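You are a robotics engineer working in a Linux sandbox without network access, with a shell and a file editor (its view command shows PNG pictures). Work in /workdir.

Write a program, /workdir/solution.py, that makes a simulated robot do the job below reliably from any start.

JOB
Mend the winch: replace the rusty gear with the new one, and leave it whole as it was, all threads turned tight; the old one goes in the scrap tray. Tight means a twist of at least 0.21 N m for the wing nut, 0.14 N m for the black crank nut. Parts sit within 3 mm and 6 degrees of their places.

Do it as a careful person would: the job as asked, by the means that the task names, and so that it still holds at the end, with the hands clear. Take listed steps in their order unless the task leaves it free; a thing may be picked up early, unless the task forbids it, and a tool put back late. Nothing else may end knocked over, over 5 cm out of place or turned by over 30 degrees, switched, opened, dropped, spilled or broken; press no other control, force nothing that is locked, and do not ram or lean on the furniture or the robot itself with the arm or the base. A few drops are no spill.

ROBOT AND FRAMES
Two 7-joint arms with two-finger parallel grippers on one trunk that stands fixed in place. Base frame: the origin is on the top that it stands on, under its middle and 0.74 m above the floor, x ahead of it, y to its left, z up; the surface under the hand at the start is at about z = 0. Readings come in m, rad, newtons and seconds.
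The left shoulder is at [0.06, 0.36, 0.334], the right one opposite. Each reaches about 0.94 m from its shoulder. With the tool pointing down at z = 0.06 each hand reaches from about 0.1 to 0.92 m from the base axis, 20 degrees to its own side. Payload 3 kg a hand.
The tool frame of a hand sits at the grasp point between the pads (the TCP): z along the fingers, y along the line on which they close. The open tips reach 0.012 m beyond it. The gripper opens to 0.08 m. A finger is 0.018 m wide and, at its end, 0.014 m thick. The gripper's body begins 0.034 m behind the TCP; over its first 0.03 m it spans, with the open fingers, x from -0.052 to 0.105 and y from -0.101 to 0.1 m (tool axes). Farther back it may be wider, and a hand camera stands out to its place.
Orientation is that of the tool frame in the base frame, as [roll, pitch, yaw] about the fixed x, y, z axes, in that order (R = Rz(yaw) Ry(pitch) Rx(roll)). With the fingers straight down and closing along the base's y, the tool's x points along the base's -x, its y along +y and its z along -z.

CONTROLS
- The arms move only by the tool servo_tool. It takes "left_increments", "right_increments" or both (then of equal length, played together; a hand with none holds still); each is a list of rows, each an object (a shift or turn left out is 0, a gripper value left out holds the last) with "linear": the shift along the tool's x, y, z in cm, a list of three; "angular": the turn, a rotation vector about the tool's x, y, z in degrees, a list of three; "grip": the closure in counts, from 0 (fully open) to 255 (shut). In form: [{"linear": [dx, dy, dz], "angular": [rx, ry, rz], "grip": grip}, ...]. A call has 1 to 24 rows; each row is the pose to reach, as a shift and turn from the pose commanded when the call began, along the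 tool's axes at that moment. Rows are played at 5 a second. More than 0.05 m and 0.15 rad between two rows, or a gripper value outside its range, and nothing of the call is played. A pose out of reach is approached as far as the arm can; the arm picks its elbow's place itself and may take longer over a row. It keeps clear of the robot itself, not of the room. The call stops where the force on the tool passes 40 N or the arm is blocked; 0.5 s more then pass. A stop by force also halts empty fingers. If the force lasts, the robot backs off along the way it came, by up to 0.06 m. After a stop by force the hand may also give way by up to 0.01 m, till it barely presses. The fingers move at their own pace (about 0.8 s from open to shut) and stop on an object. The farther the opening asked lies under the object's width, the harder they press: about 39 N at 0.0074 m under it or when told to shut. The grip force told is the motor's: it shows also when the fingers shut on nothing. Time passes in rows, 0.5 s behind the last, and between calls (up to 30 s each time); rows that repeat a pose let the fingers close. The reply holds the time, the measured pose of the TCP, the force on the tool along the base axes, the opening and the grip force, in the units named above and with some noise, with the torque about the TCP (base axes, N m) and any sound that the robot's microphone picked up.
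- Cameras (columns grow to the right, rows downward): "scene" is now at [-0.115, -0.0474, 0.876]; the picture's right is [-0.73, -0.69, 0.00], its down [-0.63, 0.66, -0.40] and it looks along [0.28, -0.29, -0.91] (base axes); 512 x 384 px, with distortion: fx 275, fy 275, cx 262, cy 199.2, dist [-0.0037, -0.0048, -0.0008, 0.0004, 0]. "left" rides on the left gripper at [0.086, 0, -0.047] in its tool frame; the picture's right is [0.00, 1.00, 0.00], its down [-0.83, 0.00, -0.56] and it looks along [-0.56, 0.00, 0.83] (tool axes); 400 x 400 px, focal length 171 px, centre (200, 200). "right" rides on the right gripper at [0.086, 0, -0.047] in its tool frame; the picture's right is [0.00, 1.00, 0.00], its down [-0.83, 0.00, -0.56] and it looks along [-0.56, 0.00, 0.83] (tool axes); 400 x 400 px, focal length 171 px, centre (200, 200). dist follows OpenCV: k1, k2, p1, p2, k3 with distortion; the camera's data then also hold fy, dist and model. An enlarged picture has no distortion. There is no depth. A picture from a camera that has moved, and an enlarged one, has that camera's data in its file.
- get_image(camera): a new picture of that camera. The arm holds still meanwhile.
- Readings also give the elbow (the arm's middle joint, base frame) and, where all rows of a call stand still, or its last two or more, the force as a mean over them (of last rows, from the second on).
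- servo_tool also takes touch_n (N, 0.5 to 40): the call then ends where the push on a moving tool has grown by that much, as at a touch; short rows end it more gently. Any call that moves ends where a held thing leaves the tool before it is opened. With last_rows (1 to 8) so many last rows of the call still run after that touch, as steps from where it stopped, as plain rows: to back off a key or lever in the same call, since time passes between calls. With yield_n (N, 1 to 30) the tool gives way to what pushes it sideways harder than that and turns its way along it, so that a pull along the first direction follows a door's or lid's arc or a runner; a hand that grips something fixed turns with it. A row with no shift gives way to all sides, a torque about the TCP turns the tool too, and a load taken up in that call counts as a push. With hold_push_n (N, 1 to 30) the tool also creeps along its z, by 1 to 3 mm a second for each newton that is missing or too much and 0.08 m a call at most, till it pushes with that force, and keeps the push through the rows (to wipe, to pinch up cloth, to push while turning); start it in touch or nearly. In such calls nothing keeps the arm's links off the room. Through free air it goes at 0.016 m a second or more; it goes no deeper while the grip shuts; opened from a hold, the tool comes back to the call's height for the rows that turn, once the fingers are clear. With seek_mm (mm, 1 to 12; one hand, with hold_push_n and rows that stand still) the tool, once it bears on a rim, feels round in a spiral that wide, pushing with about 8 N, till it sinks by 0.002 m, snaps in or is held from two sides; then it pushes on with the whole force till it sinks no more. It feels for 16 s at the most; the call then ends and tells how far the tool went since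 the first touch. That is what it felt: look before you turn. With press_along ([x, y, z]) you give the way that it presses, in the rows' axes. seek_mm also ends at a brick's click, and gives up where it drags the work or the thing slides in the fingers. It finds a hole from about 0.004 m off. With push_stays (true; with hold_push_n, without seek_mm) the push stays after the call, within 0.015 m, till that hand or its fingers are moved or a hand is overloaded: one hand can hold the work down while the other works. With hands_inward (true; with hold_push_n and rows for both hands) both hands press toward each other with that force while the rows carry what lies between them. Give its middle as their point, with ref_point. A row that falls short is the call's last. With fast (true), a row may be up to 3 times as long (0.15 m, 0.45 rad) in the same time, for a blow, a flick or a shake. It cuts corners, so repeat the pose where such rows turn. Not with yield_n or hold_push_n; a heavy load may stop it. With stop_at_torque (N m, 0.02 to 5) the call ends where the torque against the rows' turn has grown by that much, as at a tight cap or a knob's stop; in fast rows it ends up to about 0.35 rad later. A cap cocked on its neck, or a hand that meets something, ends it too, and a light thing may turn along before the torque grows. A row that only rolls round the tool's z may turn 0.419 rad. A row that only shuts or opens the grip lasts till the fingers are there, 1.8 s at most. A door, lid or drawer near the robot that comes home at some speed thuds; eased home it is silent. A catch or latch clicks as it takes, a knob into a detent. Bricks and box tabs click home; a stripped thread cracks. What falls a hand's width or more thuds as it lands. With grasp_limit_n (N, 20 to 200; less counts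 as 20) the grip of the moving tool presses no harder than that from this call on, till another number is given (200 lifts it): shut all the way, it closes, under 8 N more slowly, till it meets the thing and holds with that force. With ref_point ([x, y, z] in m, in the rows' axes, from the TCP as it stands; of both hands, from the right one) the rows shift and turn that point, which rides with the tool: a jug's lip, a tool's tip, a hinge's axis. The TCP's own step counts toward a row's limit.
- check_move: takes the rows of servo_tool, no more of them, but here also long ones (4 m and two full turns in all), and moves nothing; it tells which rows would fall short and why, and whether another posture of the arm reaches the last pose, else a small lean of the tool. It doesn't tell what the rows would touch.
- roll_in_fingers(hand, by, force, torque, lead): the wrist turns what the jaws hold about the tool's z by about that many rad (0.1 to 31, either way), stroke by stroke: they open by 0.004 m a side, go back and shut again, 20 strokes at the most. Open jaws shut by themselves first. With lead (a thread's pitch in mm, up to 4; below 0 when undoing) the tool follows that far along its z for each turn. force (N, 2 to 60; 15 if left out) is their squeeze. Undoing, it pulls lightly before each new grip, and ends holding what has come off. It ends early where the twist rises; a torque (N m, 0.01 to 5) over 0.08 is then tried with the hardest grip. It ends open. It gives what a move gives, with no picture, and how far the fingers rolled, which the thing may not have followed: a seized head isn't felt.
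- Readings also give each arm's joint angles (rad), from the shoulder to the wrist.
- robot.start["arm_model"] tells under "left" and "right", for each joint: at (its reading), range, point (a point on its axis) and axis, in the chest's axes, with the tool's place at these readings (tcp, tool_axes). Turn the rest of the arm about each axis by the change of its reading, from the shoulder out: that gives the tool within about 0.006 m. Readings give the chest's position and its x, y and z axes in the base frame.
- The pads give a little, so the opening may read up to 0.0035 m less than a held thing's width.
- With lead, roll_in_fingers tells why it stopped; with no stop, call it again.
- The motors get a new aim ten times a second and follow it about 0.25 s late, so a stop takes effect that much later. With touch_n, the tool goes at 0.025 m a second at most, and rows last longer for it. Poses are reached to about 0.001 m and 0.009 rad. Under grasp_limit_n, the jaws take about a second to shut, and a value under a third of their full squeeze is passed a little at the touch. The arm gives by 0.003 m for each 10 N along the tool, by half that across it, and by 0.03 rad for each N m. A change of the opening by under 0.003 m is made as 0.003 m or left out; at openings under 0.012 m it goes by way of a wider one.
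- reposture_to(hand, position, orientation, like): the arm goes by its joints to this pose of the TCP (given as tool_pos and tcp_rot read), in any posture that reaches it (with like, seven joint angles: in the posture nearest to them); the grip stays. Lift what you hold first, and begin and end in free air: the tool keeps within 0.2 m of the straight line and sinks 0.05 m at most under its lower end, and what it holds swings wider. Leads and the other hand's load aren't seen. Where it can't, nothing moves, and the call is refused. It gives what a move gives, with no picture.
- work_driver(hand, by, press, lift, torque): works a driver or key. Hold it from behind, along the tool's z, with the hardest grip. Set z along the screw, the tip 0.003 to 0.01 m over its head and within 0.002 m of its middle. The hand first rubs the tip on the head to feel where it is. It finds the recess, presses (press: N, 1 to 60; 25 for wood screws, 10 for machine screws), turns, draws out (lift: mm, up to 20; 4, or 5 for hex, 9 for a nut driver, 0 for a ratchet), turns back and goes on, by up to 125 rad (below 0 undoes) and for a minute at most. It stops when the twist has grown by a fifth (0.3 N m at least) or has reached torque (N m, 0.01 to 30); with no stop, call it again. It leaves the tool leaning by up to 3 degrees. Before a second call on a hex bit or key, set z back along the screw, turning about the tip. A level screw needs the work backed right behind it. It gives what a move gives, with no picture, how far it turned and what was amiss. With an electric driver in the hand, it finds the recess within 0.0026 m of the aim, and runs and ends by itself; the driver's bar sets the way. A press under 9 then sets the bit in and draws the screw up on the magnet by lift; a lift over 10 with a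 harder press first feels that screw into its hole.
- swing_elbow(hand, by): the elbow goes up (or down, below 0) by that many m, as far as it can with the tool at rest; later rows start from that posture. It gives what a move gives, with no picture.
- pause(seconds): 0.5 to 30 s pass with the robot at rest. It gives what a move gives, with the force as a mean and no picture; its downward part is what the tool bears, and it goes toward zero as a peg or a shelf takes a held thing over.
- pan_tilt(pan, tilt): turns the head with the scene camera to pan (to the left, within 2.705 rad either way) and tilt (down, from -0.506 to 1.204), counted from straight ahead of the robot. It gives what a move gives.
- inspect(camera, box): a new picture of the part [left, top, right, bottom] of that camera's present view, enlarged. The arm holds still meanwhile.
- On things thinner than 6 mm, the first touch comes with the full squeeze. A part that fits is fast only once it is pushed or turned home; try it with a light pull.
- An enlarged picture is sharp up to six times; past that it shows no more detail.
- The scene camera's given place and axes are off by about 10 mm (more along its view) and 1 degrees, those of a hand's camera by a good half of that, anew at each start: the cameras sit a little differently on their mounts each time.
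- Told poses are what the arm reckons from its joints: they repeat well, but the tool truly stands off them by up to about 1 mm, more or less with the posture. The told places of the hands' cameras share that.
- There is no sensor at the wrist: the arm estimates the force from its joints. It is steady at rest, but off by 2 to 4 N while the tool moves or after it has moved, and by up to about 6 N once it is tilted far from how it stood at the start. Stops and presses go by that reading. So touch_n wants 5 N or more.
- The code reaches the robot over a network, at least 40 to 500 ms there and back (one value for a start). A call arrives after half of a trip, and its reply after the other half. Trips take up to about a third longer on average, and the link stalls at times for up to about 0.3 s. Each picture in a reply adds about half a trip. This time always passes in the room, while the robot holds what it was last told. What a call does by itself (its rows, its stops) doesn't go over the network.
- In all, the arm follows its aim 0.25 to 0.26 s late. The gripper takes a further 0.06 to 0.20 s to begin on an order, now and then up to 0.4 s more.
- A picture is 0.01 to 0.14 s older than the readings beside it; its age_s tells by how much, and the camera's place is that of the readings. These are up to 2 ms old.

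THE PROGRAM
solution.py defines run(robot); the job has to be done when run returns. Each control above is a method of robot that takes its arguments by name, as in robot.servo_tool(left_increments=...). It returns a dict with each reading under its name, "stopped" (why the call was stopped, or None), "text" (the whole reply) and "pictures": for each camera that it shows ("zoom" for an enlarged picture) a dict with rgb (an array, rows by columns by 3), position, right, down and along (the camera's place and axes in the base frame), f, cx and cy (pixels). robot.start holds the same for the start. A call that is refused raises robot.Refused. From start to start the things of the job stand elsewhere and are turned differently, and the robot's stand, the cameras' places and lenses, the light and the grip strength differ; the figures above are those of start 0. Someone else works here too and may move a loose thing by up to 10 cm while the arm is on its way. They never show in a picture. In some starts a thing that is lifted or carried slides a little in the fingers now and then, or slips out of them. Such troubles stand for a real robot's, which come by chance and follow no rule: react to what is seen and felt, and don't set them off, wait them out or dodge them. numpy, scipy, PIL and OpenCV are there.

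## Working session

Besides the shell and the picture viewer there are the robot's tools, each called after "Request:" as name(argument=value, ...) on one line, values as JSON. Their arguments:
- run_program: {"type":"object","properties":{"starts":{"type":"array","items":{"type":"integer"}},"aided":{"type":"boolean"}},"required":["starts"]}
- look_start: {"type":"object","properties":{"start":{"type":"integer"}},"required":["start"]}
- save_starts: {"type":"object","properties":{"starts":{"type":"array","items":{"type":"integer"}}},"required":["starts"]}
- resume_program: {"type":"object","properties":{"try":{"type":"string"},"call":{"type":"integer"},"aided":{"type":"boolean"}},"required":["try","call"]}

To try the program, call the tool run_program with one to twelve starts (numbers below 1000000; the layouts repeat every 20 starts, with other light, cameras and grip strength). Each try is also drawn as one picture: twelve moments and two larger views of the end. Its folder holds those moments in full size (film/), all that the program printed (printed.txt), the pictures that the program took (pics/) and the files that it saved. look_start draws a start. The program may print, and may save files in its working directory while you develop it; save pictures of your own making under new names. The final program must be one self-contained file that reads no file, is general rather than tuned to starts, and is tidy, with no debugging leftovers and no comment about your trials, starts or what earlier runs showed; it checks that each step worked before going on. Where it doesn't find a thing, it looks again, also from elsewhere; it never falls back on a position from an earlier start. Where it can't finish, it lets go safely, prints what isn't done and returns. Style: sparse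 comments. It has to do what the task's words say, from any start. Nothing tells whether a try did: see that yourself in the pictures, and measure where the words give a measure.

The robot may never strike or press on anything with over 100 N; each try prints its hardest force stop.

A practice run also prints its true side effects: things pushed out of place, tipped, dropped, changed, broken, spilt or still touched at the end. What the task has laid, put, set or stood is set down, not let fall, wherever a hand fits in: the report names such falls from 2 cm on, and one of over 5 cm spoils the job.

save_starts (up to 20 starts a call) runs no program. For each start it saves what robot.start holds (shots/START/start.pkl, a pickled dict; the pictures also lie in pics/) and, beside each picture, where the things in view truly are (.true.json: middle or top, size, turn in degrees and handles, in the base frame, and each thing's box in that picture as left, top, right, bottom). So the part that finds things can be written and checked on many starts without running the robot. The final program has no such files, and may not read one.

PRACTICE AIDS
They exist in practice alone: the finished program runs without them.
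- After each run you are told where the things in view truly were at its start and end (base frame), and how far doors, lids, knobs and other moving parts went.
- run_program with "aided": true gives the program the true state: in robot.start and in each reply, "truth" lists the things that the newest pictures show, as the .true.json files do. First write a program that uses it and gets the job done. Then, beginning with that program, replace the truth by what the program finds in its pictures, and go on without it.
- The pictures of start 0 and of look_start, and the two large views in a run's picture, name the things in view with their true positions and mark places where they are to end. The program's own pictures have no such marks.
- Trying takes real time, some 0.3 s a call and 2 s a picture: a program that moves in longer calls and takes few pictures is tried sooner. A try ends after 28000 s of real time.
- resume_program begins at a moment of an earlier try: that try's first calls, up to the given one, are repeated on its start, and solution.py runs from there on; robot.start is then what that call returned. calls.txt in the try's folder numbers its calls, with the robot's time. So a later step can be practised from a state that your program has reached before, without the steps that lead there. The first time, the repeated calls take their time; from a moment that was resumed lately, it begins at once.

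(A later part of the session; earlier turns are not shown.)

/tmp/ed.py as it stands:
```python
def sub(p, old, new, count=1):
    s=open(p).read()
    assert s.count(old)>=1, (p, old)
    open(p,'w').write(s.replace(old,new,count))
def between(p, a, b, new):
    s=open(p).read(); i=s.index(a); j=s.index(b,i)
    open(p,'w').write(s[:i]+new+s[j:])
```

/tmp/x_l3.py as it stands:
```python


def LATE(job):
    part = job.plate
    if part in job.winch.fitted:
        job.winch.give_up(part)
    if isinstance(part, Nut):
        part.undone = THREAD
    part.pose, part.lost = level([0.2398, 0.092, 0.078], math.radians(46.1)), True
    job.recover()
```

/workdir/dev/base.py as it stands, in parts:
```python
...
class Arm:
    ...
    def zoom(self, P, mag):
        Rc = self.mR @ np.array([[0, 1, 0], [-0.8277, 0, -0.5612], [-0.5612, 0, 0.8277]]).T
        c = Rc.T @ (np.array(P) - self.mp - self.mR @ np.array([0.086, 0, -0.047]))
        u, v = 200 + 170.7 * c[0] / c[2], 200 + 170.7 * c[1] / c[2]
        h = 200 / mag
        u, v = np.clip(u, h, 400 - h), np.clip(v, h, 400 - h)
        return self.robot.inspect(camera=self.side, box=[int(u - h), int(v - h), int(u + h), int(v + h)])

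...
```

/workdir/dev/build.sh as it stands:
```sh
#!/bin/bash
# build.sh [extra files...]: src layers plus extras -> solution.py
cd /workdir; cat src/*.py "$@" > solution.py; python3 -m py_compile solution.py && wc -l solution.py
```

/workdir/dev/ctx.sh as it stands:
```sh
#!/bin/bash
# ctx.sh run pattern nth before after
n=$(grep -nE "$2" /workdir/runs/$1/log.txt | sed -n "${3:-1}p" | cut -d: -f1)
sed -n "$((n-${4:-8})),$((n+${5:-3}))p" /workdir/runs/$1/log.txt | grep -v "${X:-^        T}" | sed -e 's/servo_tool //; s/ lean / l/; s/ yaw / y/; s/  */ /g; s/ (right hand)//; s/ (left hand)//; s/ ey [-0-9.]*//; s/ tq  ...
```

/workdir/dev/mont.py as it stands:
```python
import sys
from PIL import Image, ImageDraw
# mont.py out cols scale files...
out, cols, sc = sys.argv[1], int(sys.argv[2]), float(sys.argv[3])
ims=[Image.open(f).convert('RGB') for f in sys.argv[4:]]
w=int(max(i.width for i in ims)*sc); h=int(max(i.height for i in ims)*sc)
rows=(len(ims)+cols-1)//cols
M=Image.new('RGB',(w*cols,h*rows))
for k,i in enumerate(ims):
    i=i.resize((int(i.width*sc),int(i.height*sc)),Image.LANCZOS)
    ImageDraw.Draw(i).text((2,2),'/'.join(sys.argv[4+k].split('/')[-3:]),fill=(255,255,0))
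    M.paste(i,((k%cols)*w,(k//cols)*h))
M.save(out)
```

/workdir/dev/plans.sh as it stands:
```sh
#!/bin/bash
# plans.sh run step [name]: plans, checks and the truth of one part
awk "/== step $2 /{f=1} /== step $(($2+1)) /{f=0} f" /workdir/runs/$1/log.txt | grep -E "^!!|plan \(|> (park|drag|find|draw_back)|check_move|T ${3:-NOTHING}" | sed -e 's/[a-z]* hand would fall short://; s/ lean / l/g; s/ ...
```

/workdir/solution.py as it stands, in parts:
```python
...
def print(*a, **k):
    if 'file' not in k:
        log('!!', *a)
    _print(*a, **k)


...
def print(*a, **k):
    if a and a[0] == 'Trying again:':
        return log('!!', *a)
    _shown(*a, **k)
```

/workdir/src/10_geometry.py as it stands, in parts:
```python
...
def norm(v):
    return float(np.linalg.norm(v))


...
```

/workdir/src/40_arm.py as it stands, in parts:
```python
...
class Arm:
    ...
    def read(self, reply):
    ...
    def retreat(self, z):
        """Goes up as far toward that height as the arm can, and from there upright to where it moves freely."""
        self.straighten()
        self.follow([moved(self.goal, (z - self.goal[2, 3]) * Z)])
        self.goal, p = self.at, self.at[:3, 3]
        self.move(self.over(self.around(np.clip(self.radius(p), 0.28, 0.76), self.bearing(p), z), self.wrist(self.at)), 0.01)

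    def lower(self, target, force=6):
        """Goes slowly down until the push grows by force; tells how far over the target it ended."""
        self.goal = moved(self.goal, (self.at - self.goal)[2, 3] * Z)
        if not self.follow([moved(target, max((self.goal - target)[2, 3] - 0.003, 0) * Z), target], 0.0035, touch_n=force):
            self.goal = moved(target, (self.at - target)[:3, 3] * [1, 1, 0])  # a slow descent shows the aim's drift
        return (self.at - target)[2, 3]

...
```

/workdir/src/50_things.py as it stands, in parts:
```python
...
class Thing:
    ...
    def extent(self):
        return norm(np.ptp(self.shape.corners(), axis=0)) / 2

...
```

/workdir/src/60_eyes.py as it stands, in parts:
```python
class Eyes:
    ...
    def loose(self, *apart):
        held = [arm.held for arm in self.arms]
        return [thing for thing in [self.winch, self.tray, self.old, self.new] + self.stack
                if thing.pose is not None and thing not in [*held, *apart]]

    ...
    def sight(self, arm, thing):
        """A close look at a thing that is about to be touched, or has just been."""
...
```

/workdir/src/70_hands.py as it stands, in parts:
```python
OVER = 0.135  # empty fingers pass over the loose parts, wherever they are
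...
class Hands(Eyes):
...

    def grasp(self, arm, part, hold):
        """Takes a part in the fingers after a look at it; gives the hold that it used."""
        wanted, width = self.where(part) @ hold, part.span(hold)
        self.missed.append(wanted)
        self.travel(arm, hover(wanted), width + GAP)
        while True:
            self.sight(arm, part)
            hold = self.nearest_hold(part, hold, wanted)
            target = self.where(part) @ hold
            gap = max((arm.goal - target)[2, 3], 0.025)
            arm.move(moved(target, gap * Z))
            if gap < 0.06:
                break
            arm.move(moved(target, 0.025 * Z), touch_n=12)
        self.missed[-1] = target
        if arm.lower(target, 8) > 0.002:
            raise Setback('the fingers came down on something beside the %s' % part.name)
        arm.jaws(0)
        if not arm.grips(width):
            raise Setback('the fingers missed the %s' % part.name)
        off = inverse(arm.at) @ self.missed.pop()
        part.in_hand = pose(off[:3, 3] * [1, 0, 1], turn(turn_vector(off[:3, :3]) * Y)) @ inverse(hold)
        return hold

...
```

```bash
cd /workdir && python3 - <<'E'
exec(open('/tmp/ed.py').read())
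p='/workdir/src/70_hands.py'
sub(p,"""        if arm.lower(target, 8) > 0.002:
            raise""","""        if arm.lower(target, 8) > 0.002:
            self.check_neighbours(arm, part)
            raise""")
sub(p,"""    def grasp(self, arm, part, hold):""","""    def check_neighbours(self, arm, part):
        \"\"\"Backs off, and looks whether the things beside the fingers are still in their places.\"\"\"
        arm.retreat(OVER + 0.02)
        for other in self.loose(part):
            if norm((other.pose - arm.at)[:2, 3]) < other.extent() + 0.08:
                self.sight(arm, other)

    def grasp(self, arm, part, hold):""")
E
cat dev/resume.py; cat /tmp/x_stop.py; cat dev/late.sh; cat /tmp/x_fault2.py
```

```text
"""resume.py run step [extras...]: builds a solution that goes on from that step; prints the call to resume at."""
import sys, re, subprocess
run, step = sys.argv[1], int(sys.argv[2])
call = int(re.search(r'== step %d .*after call (\d+)' % step, open('/workdir/runs/%s/log.txt' % run).read())[1])
open('/tmp/resume_tail.py', 'w').write('\nRESUME = (%r, %d, %d)\n' % (open('/workdir/runs/%s/job%02d.bin' % (run, step), 'rb').read(), step, call))
subprocess.run(['/workdir/dev/build.sh', 'dev/log.py', '/tmp/resume_tail.py'] + sys.argv[3:])
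print('resume', run, 'call', call)

_steps = Job.steps
Job.steps = lambda self: _steps(self)[:RESUME[1]]
#!/bin/bash
# late.sh run step attr x y z yaw [extras]: resume build in which that part has just been lost there
cat > /tmp/x_l3.py <<F


def LATE(job):
    part = job.$3
    if part in job.winch.fitted:
        job.winch.give_up(part)
    if isinstance(part, Nut):
        part.undone = THREAD
    part.pose, part.lost = level([$4, $5, $6], math.radians($7)), True
    job.recover()
F
python3 /workdir/dev/resume.py $1 $2 /tmp/x_late.py /tmp/x_l3.py "${@:8}"


# ---- development only: lets go of a carried part now and then, to exercise the recovery ----
_play = Arm.play


class _Fault:
    rng = None
    steps = set()


def _faulty_play(self, poses, widths=None, **options):
    if _Fault.rng is None:
        _Fault.rng = np.random.default_rng(int(self.robot.start['pictures']['left']['rgb'].sum()))
        _Fault.steps = set(_Fault.rng.choice(np.arange(4, 16), 2, replace=False).tolist()) | {9, 10}
    part = self.held
    way = poses[-1][:3, 3] - self.goal[:3, 3]
    if (part and not isinstance(part, Winch) and _Log.step in _Fault.steps and len(poses) > 2 and norm(way) > 0.015
            and not ('touch_n' in options and way[2] < 0) and _Fault.rng.random() < 0.4):
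        _Fault.steps.discard(_Log.step)
        k = int(_Fault.rng.integers(0, len(poses) - 1))
        log('FAULT', part.name, 'at', _pp(poses[k] @ part.in_hand))
        self.held = None
        _play(self, poses[:k + 3], {k: self.width + 0.006}, **options)
        self.held = part
        return _play(self, [self.goal], {0: 0.0}) or _play(self, [self.goal] * 3)
    return _play(self, poses, widths, **options)


Arm.play = _faulty_play
_shown = print


def print(*a, **k):
    if a and a[0] == 'Trying again:':
        return log('!!', *a)
    _shown(*a, **k)
```

```bash
cd /workdir && cat /tmp/x_late.py; W=150 dev/ctx.sh 101_start432 'new gear slipped' 1 3 1; dev/late.sh 101_start432 10 new 0.2757 -0.0291 0.127 88.4 /tmp/x_stop.py
```

```text
_ri = _resumed_init


def _resumed_init(self, robot):
    _ri(self, robot)
    for arm in self.arms:
        arm.rest()
        arm.goal = arm.at
    LATE(self)
 #559 right=17 t1237 [262.7 -6.5 217.7] y124.0 l0.1 f[0. 0. 1.] w 22.9 q3 -0.30 q2 -0.25 | heard: thud
 #560 right=1 t1239 [262.7 -6.6 217.7] y124.0 l0.1 f[0. 0. 1.] w 0.0 q3 -0.30 q2 -0.25
 SLID? new gear [103.9 -60.5 164.6] tilt 94 vs 0.2
!! Trying again: the new gear slipped out of the fingers
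 > recover
2321 solution.py
resume 101_start432 call 550
```

Request:
resume_program(try="101_start432", call=560, aided=true)

```text
start 432: the program ran to its end; ended at 1662 s after 206 calls; force stops 1, the hardest at 40 N; side effects: none; picture: runs/102_start432/film.png
truly, at the start (base frame, m): winch frame middle [0.239, 0.015, 0.055], turned -75.0 degrees; new gear middle [0.397, -0.225, 0.044], turned 94.0 degrees; winch cover plate middle [0.239, 0.015, 0.06], turned -75.0 degrees; winch crank middle [0.281, -0.004, 0.106], turned -75.0 degrees; wing nut middle [0.22, 0.088, 0.067], turned -75.0 degrees; wing nut middle [0.259, -0.059, 0.067], turned -75.0 degrees; black crank nut middle [0.247, -0.013, 0.108], turned -75.0 degrees; winch scrap top [0.342, -0.468, 0.004], turned -58.0 degrees; leaflet middle [0.59, -0.085, 0.133], turned -98.0 degrees; oil can middle [0.63, 0.28, 0.093], turned -75.0 degrees; scrap tray middle [0.342, -0.468, 0.018], turned -58.0 degrees; wire brush middle [0.62, -0.62, 0.02], turned -98.0 degrees
truly, at the end (base frame, m): winch frame middle [0.262, 0.023, 0.055], turned -89.0 degrees; new gear middle [0.263, -0.006, 0.056], turned -146.0 degrees; winch cover plate middle [0.388, 0.17, 0.006], turned -149.0 degrees; winch crank middle [0.425, 0.1, 0.024], turned -90.0 degrees; wing nut middle [0.271, 0.18, 0.01], turned -90.0 degrees; rusty gear middle [0.34, -0.47, 0.017], turned -122.0 degrees; winch scrap top [0.342, -0.468, 0.004], turned -58.0 degrees; leaflet middle [0.59, -0.085, 0.133], turned -98.0 degrees; oil can middle [0.63, 0.28, 0.093], turned -75.0 degrees
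Trying again: the wing nut is not where it was
Trying again: the new gear is not where it was
Trying again: the fingers missed the new gear
Trying again: the new gear is not where it was
The winch is mended.
steps 10
```

```bash
cd /workdir && W=170 dev/plans.sh 102_start432 10 'new' | grep -v check_move | uniq | head -40; W=200 dev/ctx.sh 102_start432 'STOP.*passed' 1 4 3; W=150 dev/ctx.sh 101_start433 'rusty gear is not where' 1 4 1; dev/late.sh 101_start433 9 old 0.419 -0.165 0.0 -123 /tmp/x_stop.py
```

```text
 > park new gear right
 plan ('right', '[0.2 1.6 61.8] y55.4 l93.3', '[331.3 -222.5 15.0] y47.6 l93.3')
!! Trying again: the wing nut is not where it was
 > find wing nut
 > park new gear right
 plan ('right', '[-1.4 3.1 76.4] y40.2 l93.6', '[331.3 -222.5 15.4] y47.8 l93.6')
 T new gear [0.366, -0.251, 0.028] y-175.0 t72 z-0.005
 T new gear [0.366, -0.25, 0.013] y178.0 t94 z-0.005
 T new gear [0.361, -0.25, 0.012] y178.0 t94 z-0.01
!! Trying again: the new gear is not where it was
 > find new gear
 > park new gear right
 plan ('right', '[-0.1 2.8 62.3] y-87.8 l40.0', '[350.0 -240.0 0.0] y-152.6 l0.0')
!! Trying again: the fingers missed the new gear
 > park new gear right
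 T new gear [0.363, -0.25, 0.012] y178.0 t94 z-0.008
 plan ('left', '[-0.2 2.8 62.0] y93.0 l60.8', '[370.0 -120.0 0.0] y176.0 l0.0')
!! Trying again: the new gear is not where it was
 > find new gear
 > park new gear right
 plan ('left', '[0.4 1.4 61.9] y-104.8 l93.5', '[328.5 -222.5 15.4] y43.9 l93.5')
 T new gear [0.349, -0.261, 0.039] y-151.0 t91 z0.02
 T new gear [0.35, -0.262, 0.014] y-152.0 t92 z-0.007
 T new gear [0.351, -0.262, 0.012] y-153.0 t94 z-0.008
 > park new gear right
 plan ('right', '[1.1 4.0 61.7] y75.0 l65.8', '[350.2 -239.7 0.6] y-16.7 l2.8')
 T new gear [0.349, -0.243, 0.071] y163.0 t2 z0.027
 T new gear [0.349, -0.243, 0.044] y164.0 t1 z0.0
 T new gear [0.349, -0.242, 0.044] y164.0 t0 z0.0
 plan ('right', '[0.0 0.0 85.0] y90.0 l0.0', '[260.9 -6.3 12.0] y34.9 l0.0')
 T new gear [0.261, -0.006, 0.176] y-145.0 t0 z0.133
 T new gear [0.262, -0.006, 0.176] y-146.0 t0 z0.132
 T new gear [0.263, -0.006, 0.056] y-146.0 t0 z0.012
!! The winch is mended.
!! steps 10
 #402 right=1 t874 [403.9 -151.5 101.3] y-62.9 l78.4 f[ 0. 1. -1.] w 30.8 q3 -0.30 q2 0.67
 #404 inspect camer=right box=[134, 218, 316, 400]
 match n228 [421.4 -156.1 0.0] y-136.0 l0.0 q 0.06 (0.1s)
 match n228 [426.3 -141.1 0.0] y-98.3 l0.0 q 0.30 (0.1s)
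!! Trying again: the rusty gear is not where it was
 > recover
2321 solution.py
resume 101_start433 call 320sed: invalid option -- '4'
Usage: sed [OPTION]... {script-only-if-no-other-script} [input-file]...

  -n, --quiet, --silent
                 suppress automatic printing of pattern space
      --debug
                 annotate program execution
  -e script, --expression=script
                 add the script to the commands to be executed
  -f script-file, --file=script-file
                 add the contents of script-file to the commands to be executed
  --follow-symlinks
                 follow symlinks when processing in place
  -i[SUFFIX], --in-place[=SUFFIX]
                 edit files in place (makes backup if SUFFIX supplied)
  -l N, --line-length=N
                 specify the desired line-wrap length for the 'l' command
  --posix
                 disable all GNU extensions.
  -E, -r, --regexp-extended
                 use extended regular expressions in the script
                 (for portability use POSIX -E).
  -s, --separate
                 consider files as separate rather than as a single,
                 continuous long stream.
      --sandbox
                 operate in sandbox mode (disable e/r/w commands).
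  -u, --unbuffered
                 load minimal amounts of data from the input files and flush
                 the output buffers more often
  -z, --null-data
                 separate lines by NUL characters
      --help     display this help and exit
      --version  output version information and exit

If no -e, --expression, -f, or --file option is given, then the first
non-option argument is taken as the sed script to interpret.  All
remaining arguments are names of input files; if no input files are
specified, then the standard input is read.

GNU sed home page: <https://www.gnu.org/software/sed/>.
General help using GNU software: <https://www.gnu.org/gethelp/>.
```

Request:
resume_program(try="101_start433", call=404, aided=true)

```text
start 433: the program ran to its end; ended at 940 s after 40 calls; force stops 1, the hardest at 40 N; side effects: none; picture: runs/103_start433/film.png
truly, at the start (base frame, m): winch frame middle [0.213, 0.085, 0.055], turned -80.0 degrees; new gear middle [0.339, 0.052, 0.044], turned -90.0 degrees; winch cover plate middle [0.213, 0.085, 0.06], turned -80.0 degrees; winch crank middle [0.253, 0.062, 0.106], turned -80.0 degrees; wing nut middle [0.201, 0.16, 0.067], turned -80.0 degrees; wing nut middle [0.226, 0.01, 0.067], turned -80.0 degrees; black crank nut middle [0.218, 0.056, 0.108], turned -80.0 degrees; winch scrap top [0.262, -0.136, 0.004], turned 72.0 degrees; leaflet middle [0.501, 0.188, 0.133], turned -89.0 degrees; wire brush middle [0.62, -0.32, 0.02], turned -98.0 degrees; oil can middle [0.63, 0.58, 0.093], turned -75.0 degrees
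truly, at the end (base frame, m): winch frame middle [0.21, 0.076, 0.055], turned -82.0 degrees; new gear middle [0.34, 0.051, 0.044], turned -93.0 degrees; winch cover plate middle [0.371, -0.36, 0.006], turned -150.0 degrees; winch crank middle [0.5, -0.177, 0.024], turned -119.0 degrees; wing nut middle [0.311, 0.28, 0.01], turned -60.0 degrees; black crank nut middle [0.29, 0.221, 0.008], turned -27.0 degrees; rusty gear middle [0.261, -0.134, 0.016], turned -8.0 degrees; winch scrap top [0.261, -0.136, 0.004], turned 72.0 degrees; scrap tray middle [0.261, -0.136, 0.018], turned 72.0 degrees; leaflet middle [0.501, 0.188, 0.133], turned -89.0 degrees; wire brush middle [0.62, -0.32, 0.02], turned -98.0 degrees; oil can middle [0.63, 0.58, 0.093], turned -75.0 degrees
The winch is mended.
steps 9
```

```bash
cd /workdir && dev/build.sh && cp solution.py dev/final_c.py && awk 'length>130' solution.py | wc -l && head -30 solution.py && grep -n "print(" solution.py && grep -nE "open\(|truth|pickle|log\(" solution.py
```

```text
2082 solution.py
0
"""Mends the winch: takes it apart, swaps the gear and puts it together again.

Things are found by fitting edge models to the hand cameras' pictures. Poses are 4 x 4 matrices in the base frame.
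"""
import contextlib
import functools
import itertools
import math

import cv2
import numpy as np
from scipy.optimize import least_squares
from scipy.spatial.transform import Rotation

PI = math.pi
X, Y, Z = np.eye(3)


def wrap(a, period=2 * PI):
    return (a + period / 2) % period - period / 2


def norm(v):
    return float(np.linalg.norm(v))


def unit(v):
    return v / (np.linalg.norm(v, axis=-1, keepdims=True) + 1e-12)


560:    def footprint(self, points, margin=0.0):
591:                field[self.footprint(points) & (field < points[:, 2].max())] = points[:, 2].max()
1318:        self.bench.bare |= self.bench.footprint(thing.corners(), 0.01)
1427:            self.bench.bare |= self.bench.footprint(thing.corners(), 0.02)
1745:            if part.stray and self.heights(part, margin=0.04)[self.bench.footprint(part.corners())].max() > 0:
2023:        print('The %s is tight: %.2f N m.' % (nut.name, max(twists)))
2055:                print('Trying again:', trouble)
2080:            print('Stopped: %s. Not done: %s.' % (trouble, ', '.join(words for words, *_ in steps[k:])))
2082:    print('The winch is mended.')
280:    logs = np.log(image + 8)
```

Request:
run_program(starts=[450,451,452,453,454,455,456,457,458,459,460,461])

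```text
start 450: the program ran to its end; ended at 1328 s after 688 calls; force stops 0; side effects: none; picture: runs/104_start450/film.png
truly, at the start (base frame, m): winch frame middle [0.34, 0.05, 0.055], turned -21.0 degrees; new gear middle [0.476, -0.262, 0.044], turned -30.0 degrees; winch cover plate middle [0.34, 0.05, 0.06], turned -21.0 degrees; winch crank middle [0.38, 0.073, 0.106], turned -21.0 degrees; wing nut middle [0.269, 0.078, 0.067], turned -21.0 degrees; wing nut middle [0.411, 0.023, 0.067], turned -21.0 degrees; black crank nut middle [0.367, 0.04, 0.108], turned -21.0 degrees; rusty gear middle [0.367, 0.04, 0.056], turned -21.0 degrees; winch scrap top [0.151, -0.19, 0.004], turned 154.0 degrees; leaflet middle [0.601, 0.009, 0.133], turned -83.0 degrees; oil can middle [0.63, 0.38, 0.093], turned -75.0 degrees; wire brush middle [0.62, -0.52, 0.02], turned -98.0 degrees
truly, at the end (base frame, m): winch frame middle [0.339, 0.05, 0.055], turned -21.0 degrees; new gear middle [0.366, 0.039, 0.056], turned -20.0 degrees; winch cover plate middle [0.34, 0.049, 0.06], turned -22.0 degrees; winch crank middle [0.378, 0.072, 0.106], turned -21.0 degrees; wing nut middle [0.268, 0.077, 0.067], turned -17.0 degrees; black crank nut middle [0.366, 0.039, 0.108], turned -18.0 degrees; rusty gear middle [0.156, -0.177, 0.048], turned -26.0 degrees; winch scrap top [0.151, -0.19, 0.004], turned 154.0 degrees; oil can middle [0.63, 0.38, 0.093], turned -75.0 degrees; wire brush middle [0.62, -0.52, 0.02], turned -98.0 degrees
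The wing nut is tight: 0.55 N m.
The wing nut is tight: 0.73 N m.
The black nut is tight: 0.48 N m.
The winch is mended.

start 451: the program ran to its end; ended at 1682 s after 752 calls; force stops 0; side effects: none; picture: runs/104_start451/film.png
truly, at the start (base frame, m): winch frame middle [0.236, 0.117, 0.055], turned -56.0 degrees; new gear middle [0.408, -0.019, 0.044], turned -113.0 degrees; winch cover plate middle [0.236, 0.117, 0.06], turned -56.0 degrees; winch crank middle [0.281, 0.113, 0.106], turned -56.0 degrees; wing nut middle [0.194, 0.181, 0.067], turned -56.0 degrees; wing nut middle [0.278, 0.054, 0.067], turned -56.0 degrees; black crank nut middle [0.252, 0.093, 0.108], turned -56.0 degrees; rusty gear middle [0.252, 0.093, 0.056], turned -56.0 degrees; winch scrap top [0.233, -0.161, 0.004], turned -38.0 degrees; leaflet middle [0.592, -0.148, 0.133], turned -86.0 degrees; oil can middle [0.63, 0.38, 0.093], turned -75.0 degrees
truly, at the end (base frame, m): winch frame middle [0.238, 0.116, 0.055], turned -57.0 degrees; new gear middle [0.253, 0.092, 0.056], turned -116.0 degrees; winch cover plate middle [0.238, 0.116, 0.06], turned -57.0 degrees; winch crank middle [0.283, 0.111, 0.106], turned -57.0 degrees; wing nut middle [0.196, 0.18, 0.067], turned -24.0 degrees; wing nut middle [0.279, 0.053, 0.067], turned -21.0 degrees; black crank nut middle [0.254, 0.092, 0.108], turned -43.0 degrees; rusty gear middle [0.242, -0.149, 0.048], turned -68.0 degrees; winch scrap top [0.233, -0.161, 0.004], turned -38.0 degrees; oil can middle [0.63, 0.38, 0.093], turned -75.0 degrees; wire brush middle [0.62, -0.52, 0.02], turned -98.0 degrees
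The wing nut is tight: 0.84 N m.
The wing nut is tight: 0.59 N m.
The black nut is tight: 0.47 N m.
The winch is mended.

start 452: the program ran to its end; ended at 1657 s after 787 calls; force stops 1, the hardest at 40 N; side effects: none; picture: runs/104_start452/film.png
truly, at the start (base frame, m): winch frame middle [0.239, 0.015, 0.055], turned -75.0 degrees; new gear middle [0.397, -0.225, 0.044], turned 94.0 degrees; winch cover plate middle [0.239, 0.015, 0.06], turned -75.0 degrees; winch crank middle [0.281, -0.004, 0.106], turned -75.0 degrees; wing nut middle [0.22, 0.088, 0.067], turned -75.0 degrees; wing nut middle [0.259, -0.059, 0.067], turned -75.0 degrees; black crank nut middle [0.247, -0.013, 0.108], turned -75.0 degrees; winch scrap top [0.342, -0.468, 0.004], turned -58.0 degrees; oil can middle [0.63, 0.28, 0.093], turned -75.0 degrees; leaflet middle [0.59, -0.085, 0.133], turned -98.0 degrees; scrap tray middle [0.342, -0.468, 0.018], turned -58.0 degrees
truly, at the end (base frame, m): winch frame middle [0.239, -0.003, 0.055], turned -73.0 degrees; new gear middle [0.247, -0.031, 0.056], turned 109.0 degrees; winch cover plate middle [0.238, -0.003, 0.06], turned -73.0 degrees; winch crank middle [0.28, -0.019, 0.106], turned -72.0 degrees; wing nut middle [0.217, 0.069, 0.067], turned -1.0 degrees; wing nut middle [0.261, -0.076, 0.067], turned -23.0 degrees; black crank nut middle [0.248, -0.031, 0.108], turned -70.0 degrees; rusty gear middle [0.355, -0.46, 0.048], turned -117.0 degrees; winch scrap top [0.342, -0.468, 0.004], turned -58.0 degrees; scrap tray middle [0.342, -0.468, 0.018], turned -58.0 degrees; oil can middle [0.63, 0.28, 0.093], turned -75.0 degrees; wire brush middle [0.62, -0.62, 0.02], turned -98.0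 degrees
Trying again: the hand was stopped on the wing nut
Trying again: the wing nut slipped out of the fingers
The wing nut is tight: 0.44 N m.
Trying again: the fingers came down on something beside the wing nut
Trying again: the fingers came down on something beside the wing nut
Trying again: the fingers came down on something beside the wing nut
Trying again: the fingers came down on something beside the wing nut
The wing nut is tight: 0.55 N m.
The black nut is tight: 0.63 N m.
The winch is mended.

start 453: the program ran to its end; ended at 1499 s after 833 calls; force stops 0; side effects: none; picture: runs/104_start453/film.png
truly, at the start (base frame, m): winch frame middle [0.213, 0.085, 0.055], turned -80.0 degrees; new gear middle [0.339, 0.052, 0.044], turned -90.0 degrees; winch cover plate middle [0.213, 0.085, 0.06], turned -80.0 degrees; winch crank middle [0.253, 0.062, 0.106], turned -80.0 degrees; black crank nut middle [0.218, 0.056, 0.108], turned -80.0 degrees; winch scrap top [0.262, -0.136, 0.004], turned 72.0 degrees; leaflet middle [0.501, 0.188, 0.133], turned -89.0 degrees; wire brush middle [0.62, -0.32, 0.02], turned -98.0 degrees; oil can middle [0.63, 0.58, 0.093], turned -75.0 degrees
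truly, at the end (base frame, m): winch frame middle [0.214, 0.075, 0.055], turned -81.0 degrees; new gear middle [0.218, 0.047, 0.056], turned -19.0 degrees; winch cover plate middle [0.214, 0.076, 0.06], turned -81.0 degrees; winch crank middle [0.253, 0.053, 0.106], turned -81.0 degrees; wing nut middle [0.202, 0.15, 0.067], turned -98.0 degrees; wing nut middle [0.225, 0.0, 0.067], turned -17.0 degrees; black crank nut middle [0.218, 0.047, 0.108], turned -68.0 degrees; rusty gear middle [0.269, -0.114, 0.048], turned -108.0 degrees; winch scrap top [0.262, -0.136, 0.004], turned 72.0 degrees; wire brush middle [0.62, -0.32, 0.02], turned -98.0 degrees; oil can middle [0.63, 0.58, 0.093], turned -75.0 degrees; scrap tray middle [0.262, -0.136, 0.018], turned 72.0 degrees
Trying again: the wing nut did not catch the thread
The wing nut is tight: 0.44 N m.
The wing nut is tight: 0.53 N m.
The black nut is tight: 0.75 N m.
The winch is mended.

start 454: the program ran to its end; ended at 1617 s after 822 calls; force stops 0; side effects: none; picture: runs/104_start454/film.png
truly, at the start (base frame, m): winch frame middle [0.28, 0.259, 0.055], turned -96.0 degrees; new gear middle [0.279, 0.032, 0.044], turned -66.0 degrees; winch cover plate middle [0.28, 0.259, 0.06], turned -96.0 degrees; winch crank middle [0.312, 0.226, 0.106], turned -96.0 degrees; wing nut middle [0.289, 0.335, 0.067], turned -96.0 degrees; wing nut middle [0.272, 0.184, 0.067], turned -96.0 degrees; black crank nut middle [0.277, 0.23, 0.108], turned -96.0 degrees; rusty gear middle [0.277, 0.23, 0.056], turned -96.0 degrees; winch scrap top [0.246, -0.18, 0.004], turned -118.0 degrees; leaflet middle [0.545, 0.156, 0.133], turned -99.0 degrees; oil can middle [0.63, 0.58, 0.093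], turned -75.0 degrees
truly, at the end (base frame, m): winch frame middle [0.293, 0.259, 0.055], turned -99.0 degrees; new gear middle [0.288, 0.23, 0.056], turned -40.0 degrees; winch cover plate middle [0.293, 0.259, 0.06], turned -99.0 degrees; winch crank middle [0.322, 0.224, 0.106], turned -101.0 degrees; wing nut middle [0.305, 0.334, 0.067], turned -31.0 degrees; wing nut middle [0.28, 0.184, 0.067], turned -46.0 degrees; black crank nut middle [0.288, 0.23, 0.108], turned -84.0 degrees; rusty gear middle [0.27, -0.166, 0.048], turned -118.0 degrees; winch scrap top [0.246, -0.18, 0.004], turned -118.0 degrees; wire brush middle [0.62, -0.32, 0.02], turned -98.0 degrees; scrap tray middle [0.246, -0.18, 0.018], turned -118.0 degrees; oil can middle [0.63, 0.58, 0.093], turned -75.0 degrees
Trying again: the wing nut is not where it was
The wing nut is tight: 0.44 N m.
The wing nut is tight: 0.93 N m.
The black nut is tight: 0.65 N m.
The winch is mended.

start 455: the program ran to its end; ended at 1403 s after 752 calls; force stops 0; side effects: none; picture: runs/104_start455/film.png
truly, at the start (base frame, m): winch frame middle [0.249, -0.122, 0.055], turned -87.0 degrees; new gear middle [0.415, -0.196, 0.044], turned 175.0 degrees; winch cover plate middle [0.249, -0.122, 0.06], turned -87.0 degrees; winch crank middle [0.286, -0.149, 0.106], turned -87.0 degrees; wing nut middle [0.245, -0.046, 0.067], turned -87.0 degrees; wing nut middle [0.254, -0.197, 0.067], turned -87.0 degrees; black crank nut middle [0.251, -0.151, 0.108], turned -87.0 degrees; rusty gear middle [0.251, -0.151, 0.056], turned -87.0 degrees; winch scrap top [0.291, -0.532, 0.004], turned -129.0 degrees; leaflet middle [0.608, -0.185, 0.133], turned -90.0 degrees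; scrap tray middle [0.291, -0.532, 0.018], turned -129.0 degrees; oil can middle [0.63, 0.23, 0.093], turned -75.0 degrees; wire brush middle [0.62, -0.67, 0.02], turned -98.0 degrees
truly, at the end (base frame, m): winch frame middle [0.249, -0.122, 0.055], turned -87.0 degrees; new gear middle [0.25, -0.151, 0.056], turned 154.0 degrees; winch cover plate middle [0.249, -0.123, 0.06], turned -87.0 degrees; winch crank middle [0.285, -0.149, 0.106], turned -88.0 degrees; wing nut middle [0.245, -0.046, 0.067], turned -56.0 degrees; wing nut middle [0.253, -0.198, 0.067], turned -67.0 degrees; black crank nut middle [0.25, -0.151, 0.108], turned -80.0 degrees; rusty gear middle [0.302, -0.541, 0.048], turned -130.0 degrees; winch scrap top [0.291, -0.533, 0.004], turned -129.0 degrees; scrap tray middle [0.291, -0.533, 0.018], turned -129.0 degrees; oil can middle [0.63, 0.23, 0.093], turned -75.0 degrees; wire brush middle [0.62, -0.67, 0.02], turned -98.0 degrees
The wing nut is tight: 0.48 N m.
The wing nut is tight: 0.51 N m.
Trying again: the crank slipped out of the fingers
The black nut is tight: 0.61 N m.
The winch is mended.

start 456: the program ran to its end; ended at 1370 s after 705 calls; force stops 0; side effects: none; picture: runs/104_start456/film.png
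truly, at the start (base frame, m): winch frame middle [0.305, 0.074, 0.055], turned -118.0 degrees; new gear middle [0.255, -0.175, 0.044], turned -40.0 degrees; winch cover plate middle [0.305, 0.074, 0.06], turned -118.0 degrees; winch crank middle [0.323, 0.032, 0.106], turned -118.0 degrees; wing nut middle [0.34, 0.141, 0.067], turned -118.0 degrees; wing nut middle [0.27, 0.007, 0.067], turned -118.0 degrees; black crank nut middle [0.292, 0.048, 0.108], turned -118.0 degrees; winch scrap top [0.112, -0.153, 0.004], turned -169.0 degrees; leaflet middle [0.589, -0.09, 0.133], turned -81.0 degrees; oil can middle [0.63, 0.38, 0.093], turned -75.0 degrees
truly, at the end (base frame, m): winch frame middle [0.303, 0.075, 0.055], turned -119.0 degrees; new gear middle [0.289, 0.05, 0.056], turned 2.0 degrees; winch cover plate middle [0.304, 0.074, 0.06], turned -119.0 degrees; winch crank middle [0.32, 0.033, 0.106], turned -119.0 degrees; wing nut middle [0.34, 0.141, 0.067], turned -25.0 degrees; wing nut middle [0.266, 0.008, 0.067], turned -80.0 degrees; black crank nut middle [0.289, 0.049, 0.108], turned 26.0 degrees; rusty gear middle [0.13, -0.135, 0.048], turned -169.0 degrees; winch scrap top [0.112, -0.153, 0.004], turned -169.0 degrees; oil can middle [0.63, 0.38, 0.093], turned -75.0 degrees; wire brush middle [0.62, -0.52, 0.02], turned -98.0 degrees
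The wing nut is tight: 0.43 N m.
The wing nut is tight: 0.67 N m.
The black nut is tight: 0.44 N m.
The winch is mended.

start 457: the program ran to its end; ended at 1625 s after 821 calls; force stops 0; side effects: none; picture: runs/104_start457/film.png
truly, at the start (base frame, m): winch frame middle [0.297, 0.178, 0.055], turned -73.0 degrees; new gear middle [0.429, -0.031, 0.044], turned 134.0 degrees; winch cover plate middle [0.297, 0.178, 0.06], turned -73.0 degrees; winch crank middle [0.339, 0.161, 0.106], turned -73.0 degrees; wing nut middle [0.274, 0.251, 0.067], turned -73.0 degrees; wing nut middle [0.319, 0.106, 0.067], turned -73.0 degrees; black crank nut middle [0.305, 0.151, 0.108], turned -73.0 degrees; rusty gear middle [0.305, 0.151, 0.056], turned -73.0 degrees; winch scrap top [0.194, -0.086, 0.004], turned -137.0 degrees; leaflet middle [0.585, 0.08, 0.133], turned -86.0 degrees; oil can middle [0.63, 0.48, 0.093], turned -75.0 degrees
truly, at the end (base frame, m): winch frame middle [0.298, 0.176, 0.055], turned -73.0 degrees; new gear middle [0.306, 0.148, 0.056], turned 167.0 degrees; winch cover plate middle [0.298, 0.176, 0.06], turned -73.0 degrees; winch crank middle [0.34, 0.157, 0.106], turned -75.0 degrees; wing nut middle [0.276, 0.248, 0.067], turned -13.0 degrees; wing nut middle [0.32, 0.103, 0.067], turned -27.0 degrees; black crank nut middle [0.307, 0.148, 0.108], turned 106.0 degrees; rusty gear middle [0.194, -0.086, 0.048], turned -46.0 degrees; winch scrap top [0.194, -0.086, 0.004], turned -137.0 degrees; wire brush middle [0.62, -0.42, 0.02], turned -98.0 degrees
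Trying again: the new gear slipped out of the fingers
Trying again: the new gear slipped out of the fingers
The wing nut is tight: 0.43 N m.
Trying again: the wing nut is not where it was
The wing nut is tight: 0.47 N m.
The black nut is tight: 0.76 N m.
The winch is mended.

start 458: the program ran to its end; ended at 1673 s after 970 calls; force stops 2, the hardest at 43 N; side effects: none; picture: runs/104_start458/film.png
truly, at the start (base frame, m): winch frame middle [0.121, -0.142, 0.055], turned -10.0 degrees; new gear middle [0.236, -0.359, 0.044], turned 143.0 degrees; winch cover plate middle [0.121, -0.142, 0.06], turned -10.0 degrees; winch crank middle [0.156, -0.113, 0.106], turned -10.0 degrees; black crank nut middle [0.15, -0.147, 0.108], turned -10.0 degrees; leaflet middle [0.413, -0.246, 0.133], turned -95.0 degrees; oil can middle [0.48, 0.13, 0.093], turned -75.0 degrees; scrap tray middle [0.181, -0.545, 0.018], turned -83.0 degrees
truly, at the end (base frame, m): winch frame middle [0.121, -0.13, 0.055], turned -9.0 degrees; new gear middle [0.149, -0.134, 0.056], turned -9.0 degrees; winch cover plate middle [0.121, -0.129, 0.06], turned -9.0 degrees; winch crank middle [0.155, -0.1, 0.106], turned -10.0 degrees; wing nut middle [0.046, -0.118, 0.067], turned 116.0 degrees; wing nut middle [0.196, -0.141, 0.067], turned 119.0 degrees; black crank nut middle [0.149, -0.134, 0.108], turned -3.0 degrees; rusty gear middle [0.198, -0.566, 0.048], turned 97.0 degrees; winch scrap top [0.181, -0.545, 0.004], turned -83.0 degrees; scrap tray middle [0.181, -0.545, 0.018], turned -83.0 degrees; wire brush middle [0.47, -0.77, 0.02], turned -98.0 degrees; oil can middle [0.48, 0.13, 0.093], turned -75.0 degrees
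Trying again: the right arm fell short
Trying again: the cover plate is not where it was
The wing nut is tight: 0.49 N m.
The wing nut is tight: 0.47 N m.
The black nut is tight: 0.49 N m.
Trying again: the winch did not follow the hand
The winch is mended.

start 459: the program ran to its end; ended at 1421 s after 809 calls; force stops 1, the hardest at 40 N; side effects: none; picture: runs/104_start459/film.png
truly, at the start (base frame, m): winch frame middle [0.207, -0.067, 0.055], turned -148.0 degrees; new gear middle [0.327, -0.199, 0.044], turned -50.0 degrees; winch cover plate middle [0.207, -0.067, 0.06], turned -148.0 degrees; winch crank middle [0.201, -0.113, 0.106], turned -148.0 degrees; wing nut middle [0.271, -0.027, 0.067], turned -148.0 degrees; wing nut middle [0.142, -0.108, 0.067], turned -148.0 degrees; black crank nut middle [0.182, -0.083, 0.108], turned -148.0 degrees; winch scrap top [0.279, -0.416, 0.004], turned -48.0 degrees; leaflet middle [0.532, -0.236, 0.133], turned -94.0 degrees; oil can middle [0.58, 0.18, 0.093], turned -75.0 degrees; scrap tray middle [0.279, -0.416, 0.018], turned -48.0 degrees; wire brush middle [0.57, -0.72, 0.02], turned -98.0 degrees
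truly, at the end (base frame, m): winch frame middle [0.209, -0.065, 0.055], turned -149.0 degrees; new gear middle [0.185, -0.08, 0.056], turned -29.0 degrees; winch cover plate middle [0.21, -0.066, 0.06], turned -149.0 degrees; winch crank middle [0.202, -0.111, 0.106], turned -150.0 degrees; wing nut middle [0.274, -0.026, 0.067], turned -57.0 degrees; wing nut middle [0.144, -0.105, 0.067], turned -77.0 degrees; black crank nut middle [0.185, -0.08, 0.108], turned -143.0 degrees; rusty gear middle [0.307, -0.422, 0.048], turned 162.0 degrees; winch scrap top [0.279, -0.416, 0.004], turned -48.0 degrees; scrap tray middle [0.279, -0.416, 0.018], turned -48.0 degrees; oil can middle [0.58, 0.18, 0.093], turned -75.0 degrees; wire brush middle [0.57, -0.72, 0.02], turned -98.0 degrees
Trying again: the winch did not follow the hand
Trying again: the wing nut is not where it was
The wing nut is tight: 0.85 N m.
The wing nut is tight: 0.84 N m.
The black nut is tight: 0.44 N m.
The winch is mended.

start 460: the program ran to its end; ended at 1406 s after 791 calls; force stops 0; side effects: none; picture: runs/104_start460/film.png
truly, at the start (base frame, m): winch frame middle [0.201, -0.168, 0.055], turned -136.0 degrees; new gear middle [0.354, -0.372, 0.044], turned -142.0 degrees; winch cover plate middle [0.201, -0.168, 0.06], turned -136.0 degrees; winch crank middle [0.204, -0.214, 0.106], turned -136.0 degrees; wing nut middle [0.255, -0.115, 0.067], turned -136.0 degrees; wing nut middle [0.146, -0.221, 0.067], turned -136.0 degrees; black crank nut middle [0.18, -0.188, 0.108], turned -136.0 degrees; rusty gear middle [0.18, -0.188, 0.056], turned -136.0 degrees; winch scrap top [0.384, -0.506, 0.004], turned -118.0 degrees; leaflet middle [0.597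, -0.23, 0.133], turned -87.0 degrees; oil can middle [0.63, 0.18, 0.093], turned -75.0 degrees; scrap tray middle [0.384, -0.506, 0.018], turned -118.0 degrees
truly, at the end (base frame, m): winch frame middle [0.203, -0.164, 0.055], turned -136.0 degrees; new gear middle [0.182, -0.184, 0.056], turned -134.0 degrees; winch cover plate middle [0.204, -0.164, 0.06], turned -137.0 degrees; winch crank middle [0.208, -0.208, 0.106], turned -134.0 degrees; wing nut middle [0.258, -0.112, 0.067], turned -43.0 degrees; wing nut middle [0.148, -0.217, 0.067], turned -63.0 degrees; black crank nut middle [0.182, -0.184, 0.108], turned 40.0 degrees; rusty gear middle [0.385, -0.505, 0.048], turned -178.0 degrees; winch scrap top [0.384, -0.506, 0.004], turned -118.0 degrees; scrap tray middle [0.384, -0.506, 0.018], turned -118.0 degrees; oil can middle [0.63, 0.18, 0.093], turned -75.0 degrees
Trying again: the cover plate is not where it was
The wing nut is tight: 0.59 N m.
The wing nut is tight: 0.76 N m.
Trying again: the crank slipped out of the fingers
The black nut is tight: 0.48 N m.
The winch is mended.

start 461: the program ran to its end; ended at 1598 s after 788 calls; force stops 0; side effects: none; picture: runs/104_start461/film.png
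truly, at the start (base frame, m): winch frame middle [0.261, -0.226, 0.055], turned -57.0 degrees; new gear middle [0.308, -0.413, 0.044], turned 23.0 degrees; winch cover plate middle [0.261, -0.226, 0.06], turned -57.0 degrees; winch crank middle [0.307, -0.23, 0.106], turned -57.0 degrees; wing nut middle [0.22, -0.162, 0.067], turned -57.0 degrees; wing nut middle [0.303, -0.289, 0.067], turned -57.0 degrees; black crank nut middle [0.277, -0.25, 0.108], turned -57.0 degrees; rusty gear middle [0.277, -0.25, 0.056], turned -57.0 degrees; winch scrap top [0.237, -0.622, 0.004], turned -93.0 degrees; leaflet middle [0.491, -0.352, 0.133], turned -85.0 degrees; scrap tray middle [0.237, -0.622, 0.018], turned -93.0 degrees; oil can middle [0.58, 0.13, 0.093], turned -75.0 degrees
truly, at the end (base frame, m): winch frame middle [0.261, -0.223, 0.055], turned -57.0 degrees; new gear middle [0.276, -0.247, 0.056], turned 2.0 degrees; winch cover plate middle [0.26, -0.224, 0.06], turned -57.0 degrees; winch crank middle [0.306, -0.229, 0.106], turned -59.0 degrees; wing nut middle [0.219, -0.159, 0.067], turned -67.0 degrees; wing nut middle [0.302, -0.286, 0.067], turned -59.0 degrees; black crank nut middle [0.276, -0.247, 0.108], turned -54.0 degrees; rusty gear middle [0.236, -0.622, 0.048], turned 147.0 degrees; winch scrap top [0.237, -0.622, 0.004], turned -93.0 degrees; scrap tray middle [0.237, -0.622, 0.018], turned -93.0 degrees; leaflet middle [0.491, -0.352, 0.133], turned -85.0 degrees; wire brush middle [0.57, -0.77, 0.02], turned -98.0 degrees
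The wing nut is tight: 0.48 N m.
The wing nut is tight: 0.78 N m.
The black nut is tight: 0.51 N m.
The winch is mended.
```

```bash
cd /workdir && ls runs/104_start450 runs/104_start450/film; cmp solution.py dev/final_c.py && echo same; python3 - <<'E'
import glob
from PIL import Image, ImageDraw
ims=[]
for r in sorted(glob.glob('/workdir/runs/104_*')):
    f=sorted(glob.glob(r+'/pics/*zoom.png'),key=lambda s:int(s.split('/')[-1].split('_')[0]))[-1]
    im=Image.open(r+'/film.png').convert('RGB'); print(r, im.size)
    ims.append((r,im))
w,h=ims[0][1].size
E
```

```text
runs/104_start450:
calls.txt
film
film.png
pics
printed.txt
solution.py

runs/104_start450/film:
00_0s.png
01_35s.png
02_101s.png
03_147s.png
04_212s.png
05_302s.png
06_469s.png
07_652s.png
08_807s.png
09_949s.png
10_1170s.png
11_1328s.png
same
/workdir/runs/104_start450 (1280, 1000)
/workdir/runs/104_start451 (1280, 1000)
/workdir/runs/104_start452 (1280, 1000)
/workdir/runs/104_start453 (1280, 1000)
/workdir/runs/104_start454 (1280, 1000)
/workdir/runs/104_start455 (1280, 1000)
/workdir/runs/104_start456 (1280, 1000)
/workdir/runs/104_start457 (1280, 1000)
/workdir/runs/104_start458 (1280, 1000)
/workdir/runs/104_start459 (1280, 1000)
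/workdir/runs/104_start460 (1280, 1000)
/workdir/runs/104_start461 (1280, 1000)
```

View /workdir/runs/104_start450/film.png

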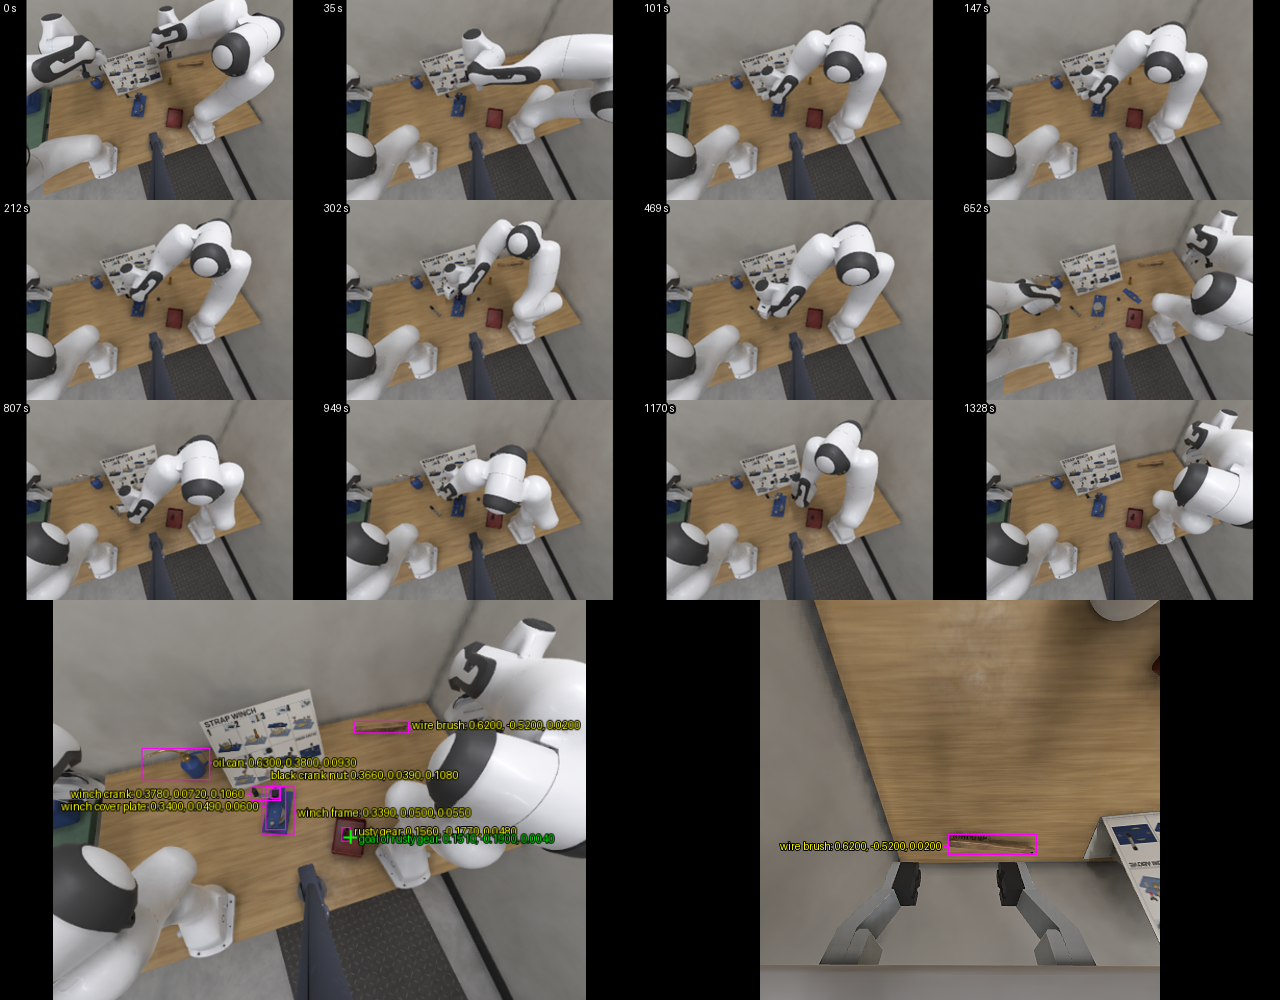

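```bash
cd /workdir && python3 dev/mont.py /tmp/m.png 4 0.85 $(for r in runs/104_*; do ls $r/pics/*zoom.png | sort -t/ -k4 -n | tail -2 | head -1; done)
```

```text
(no output)
```

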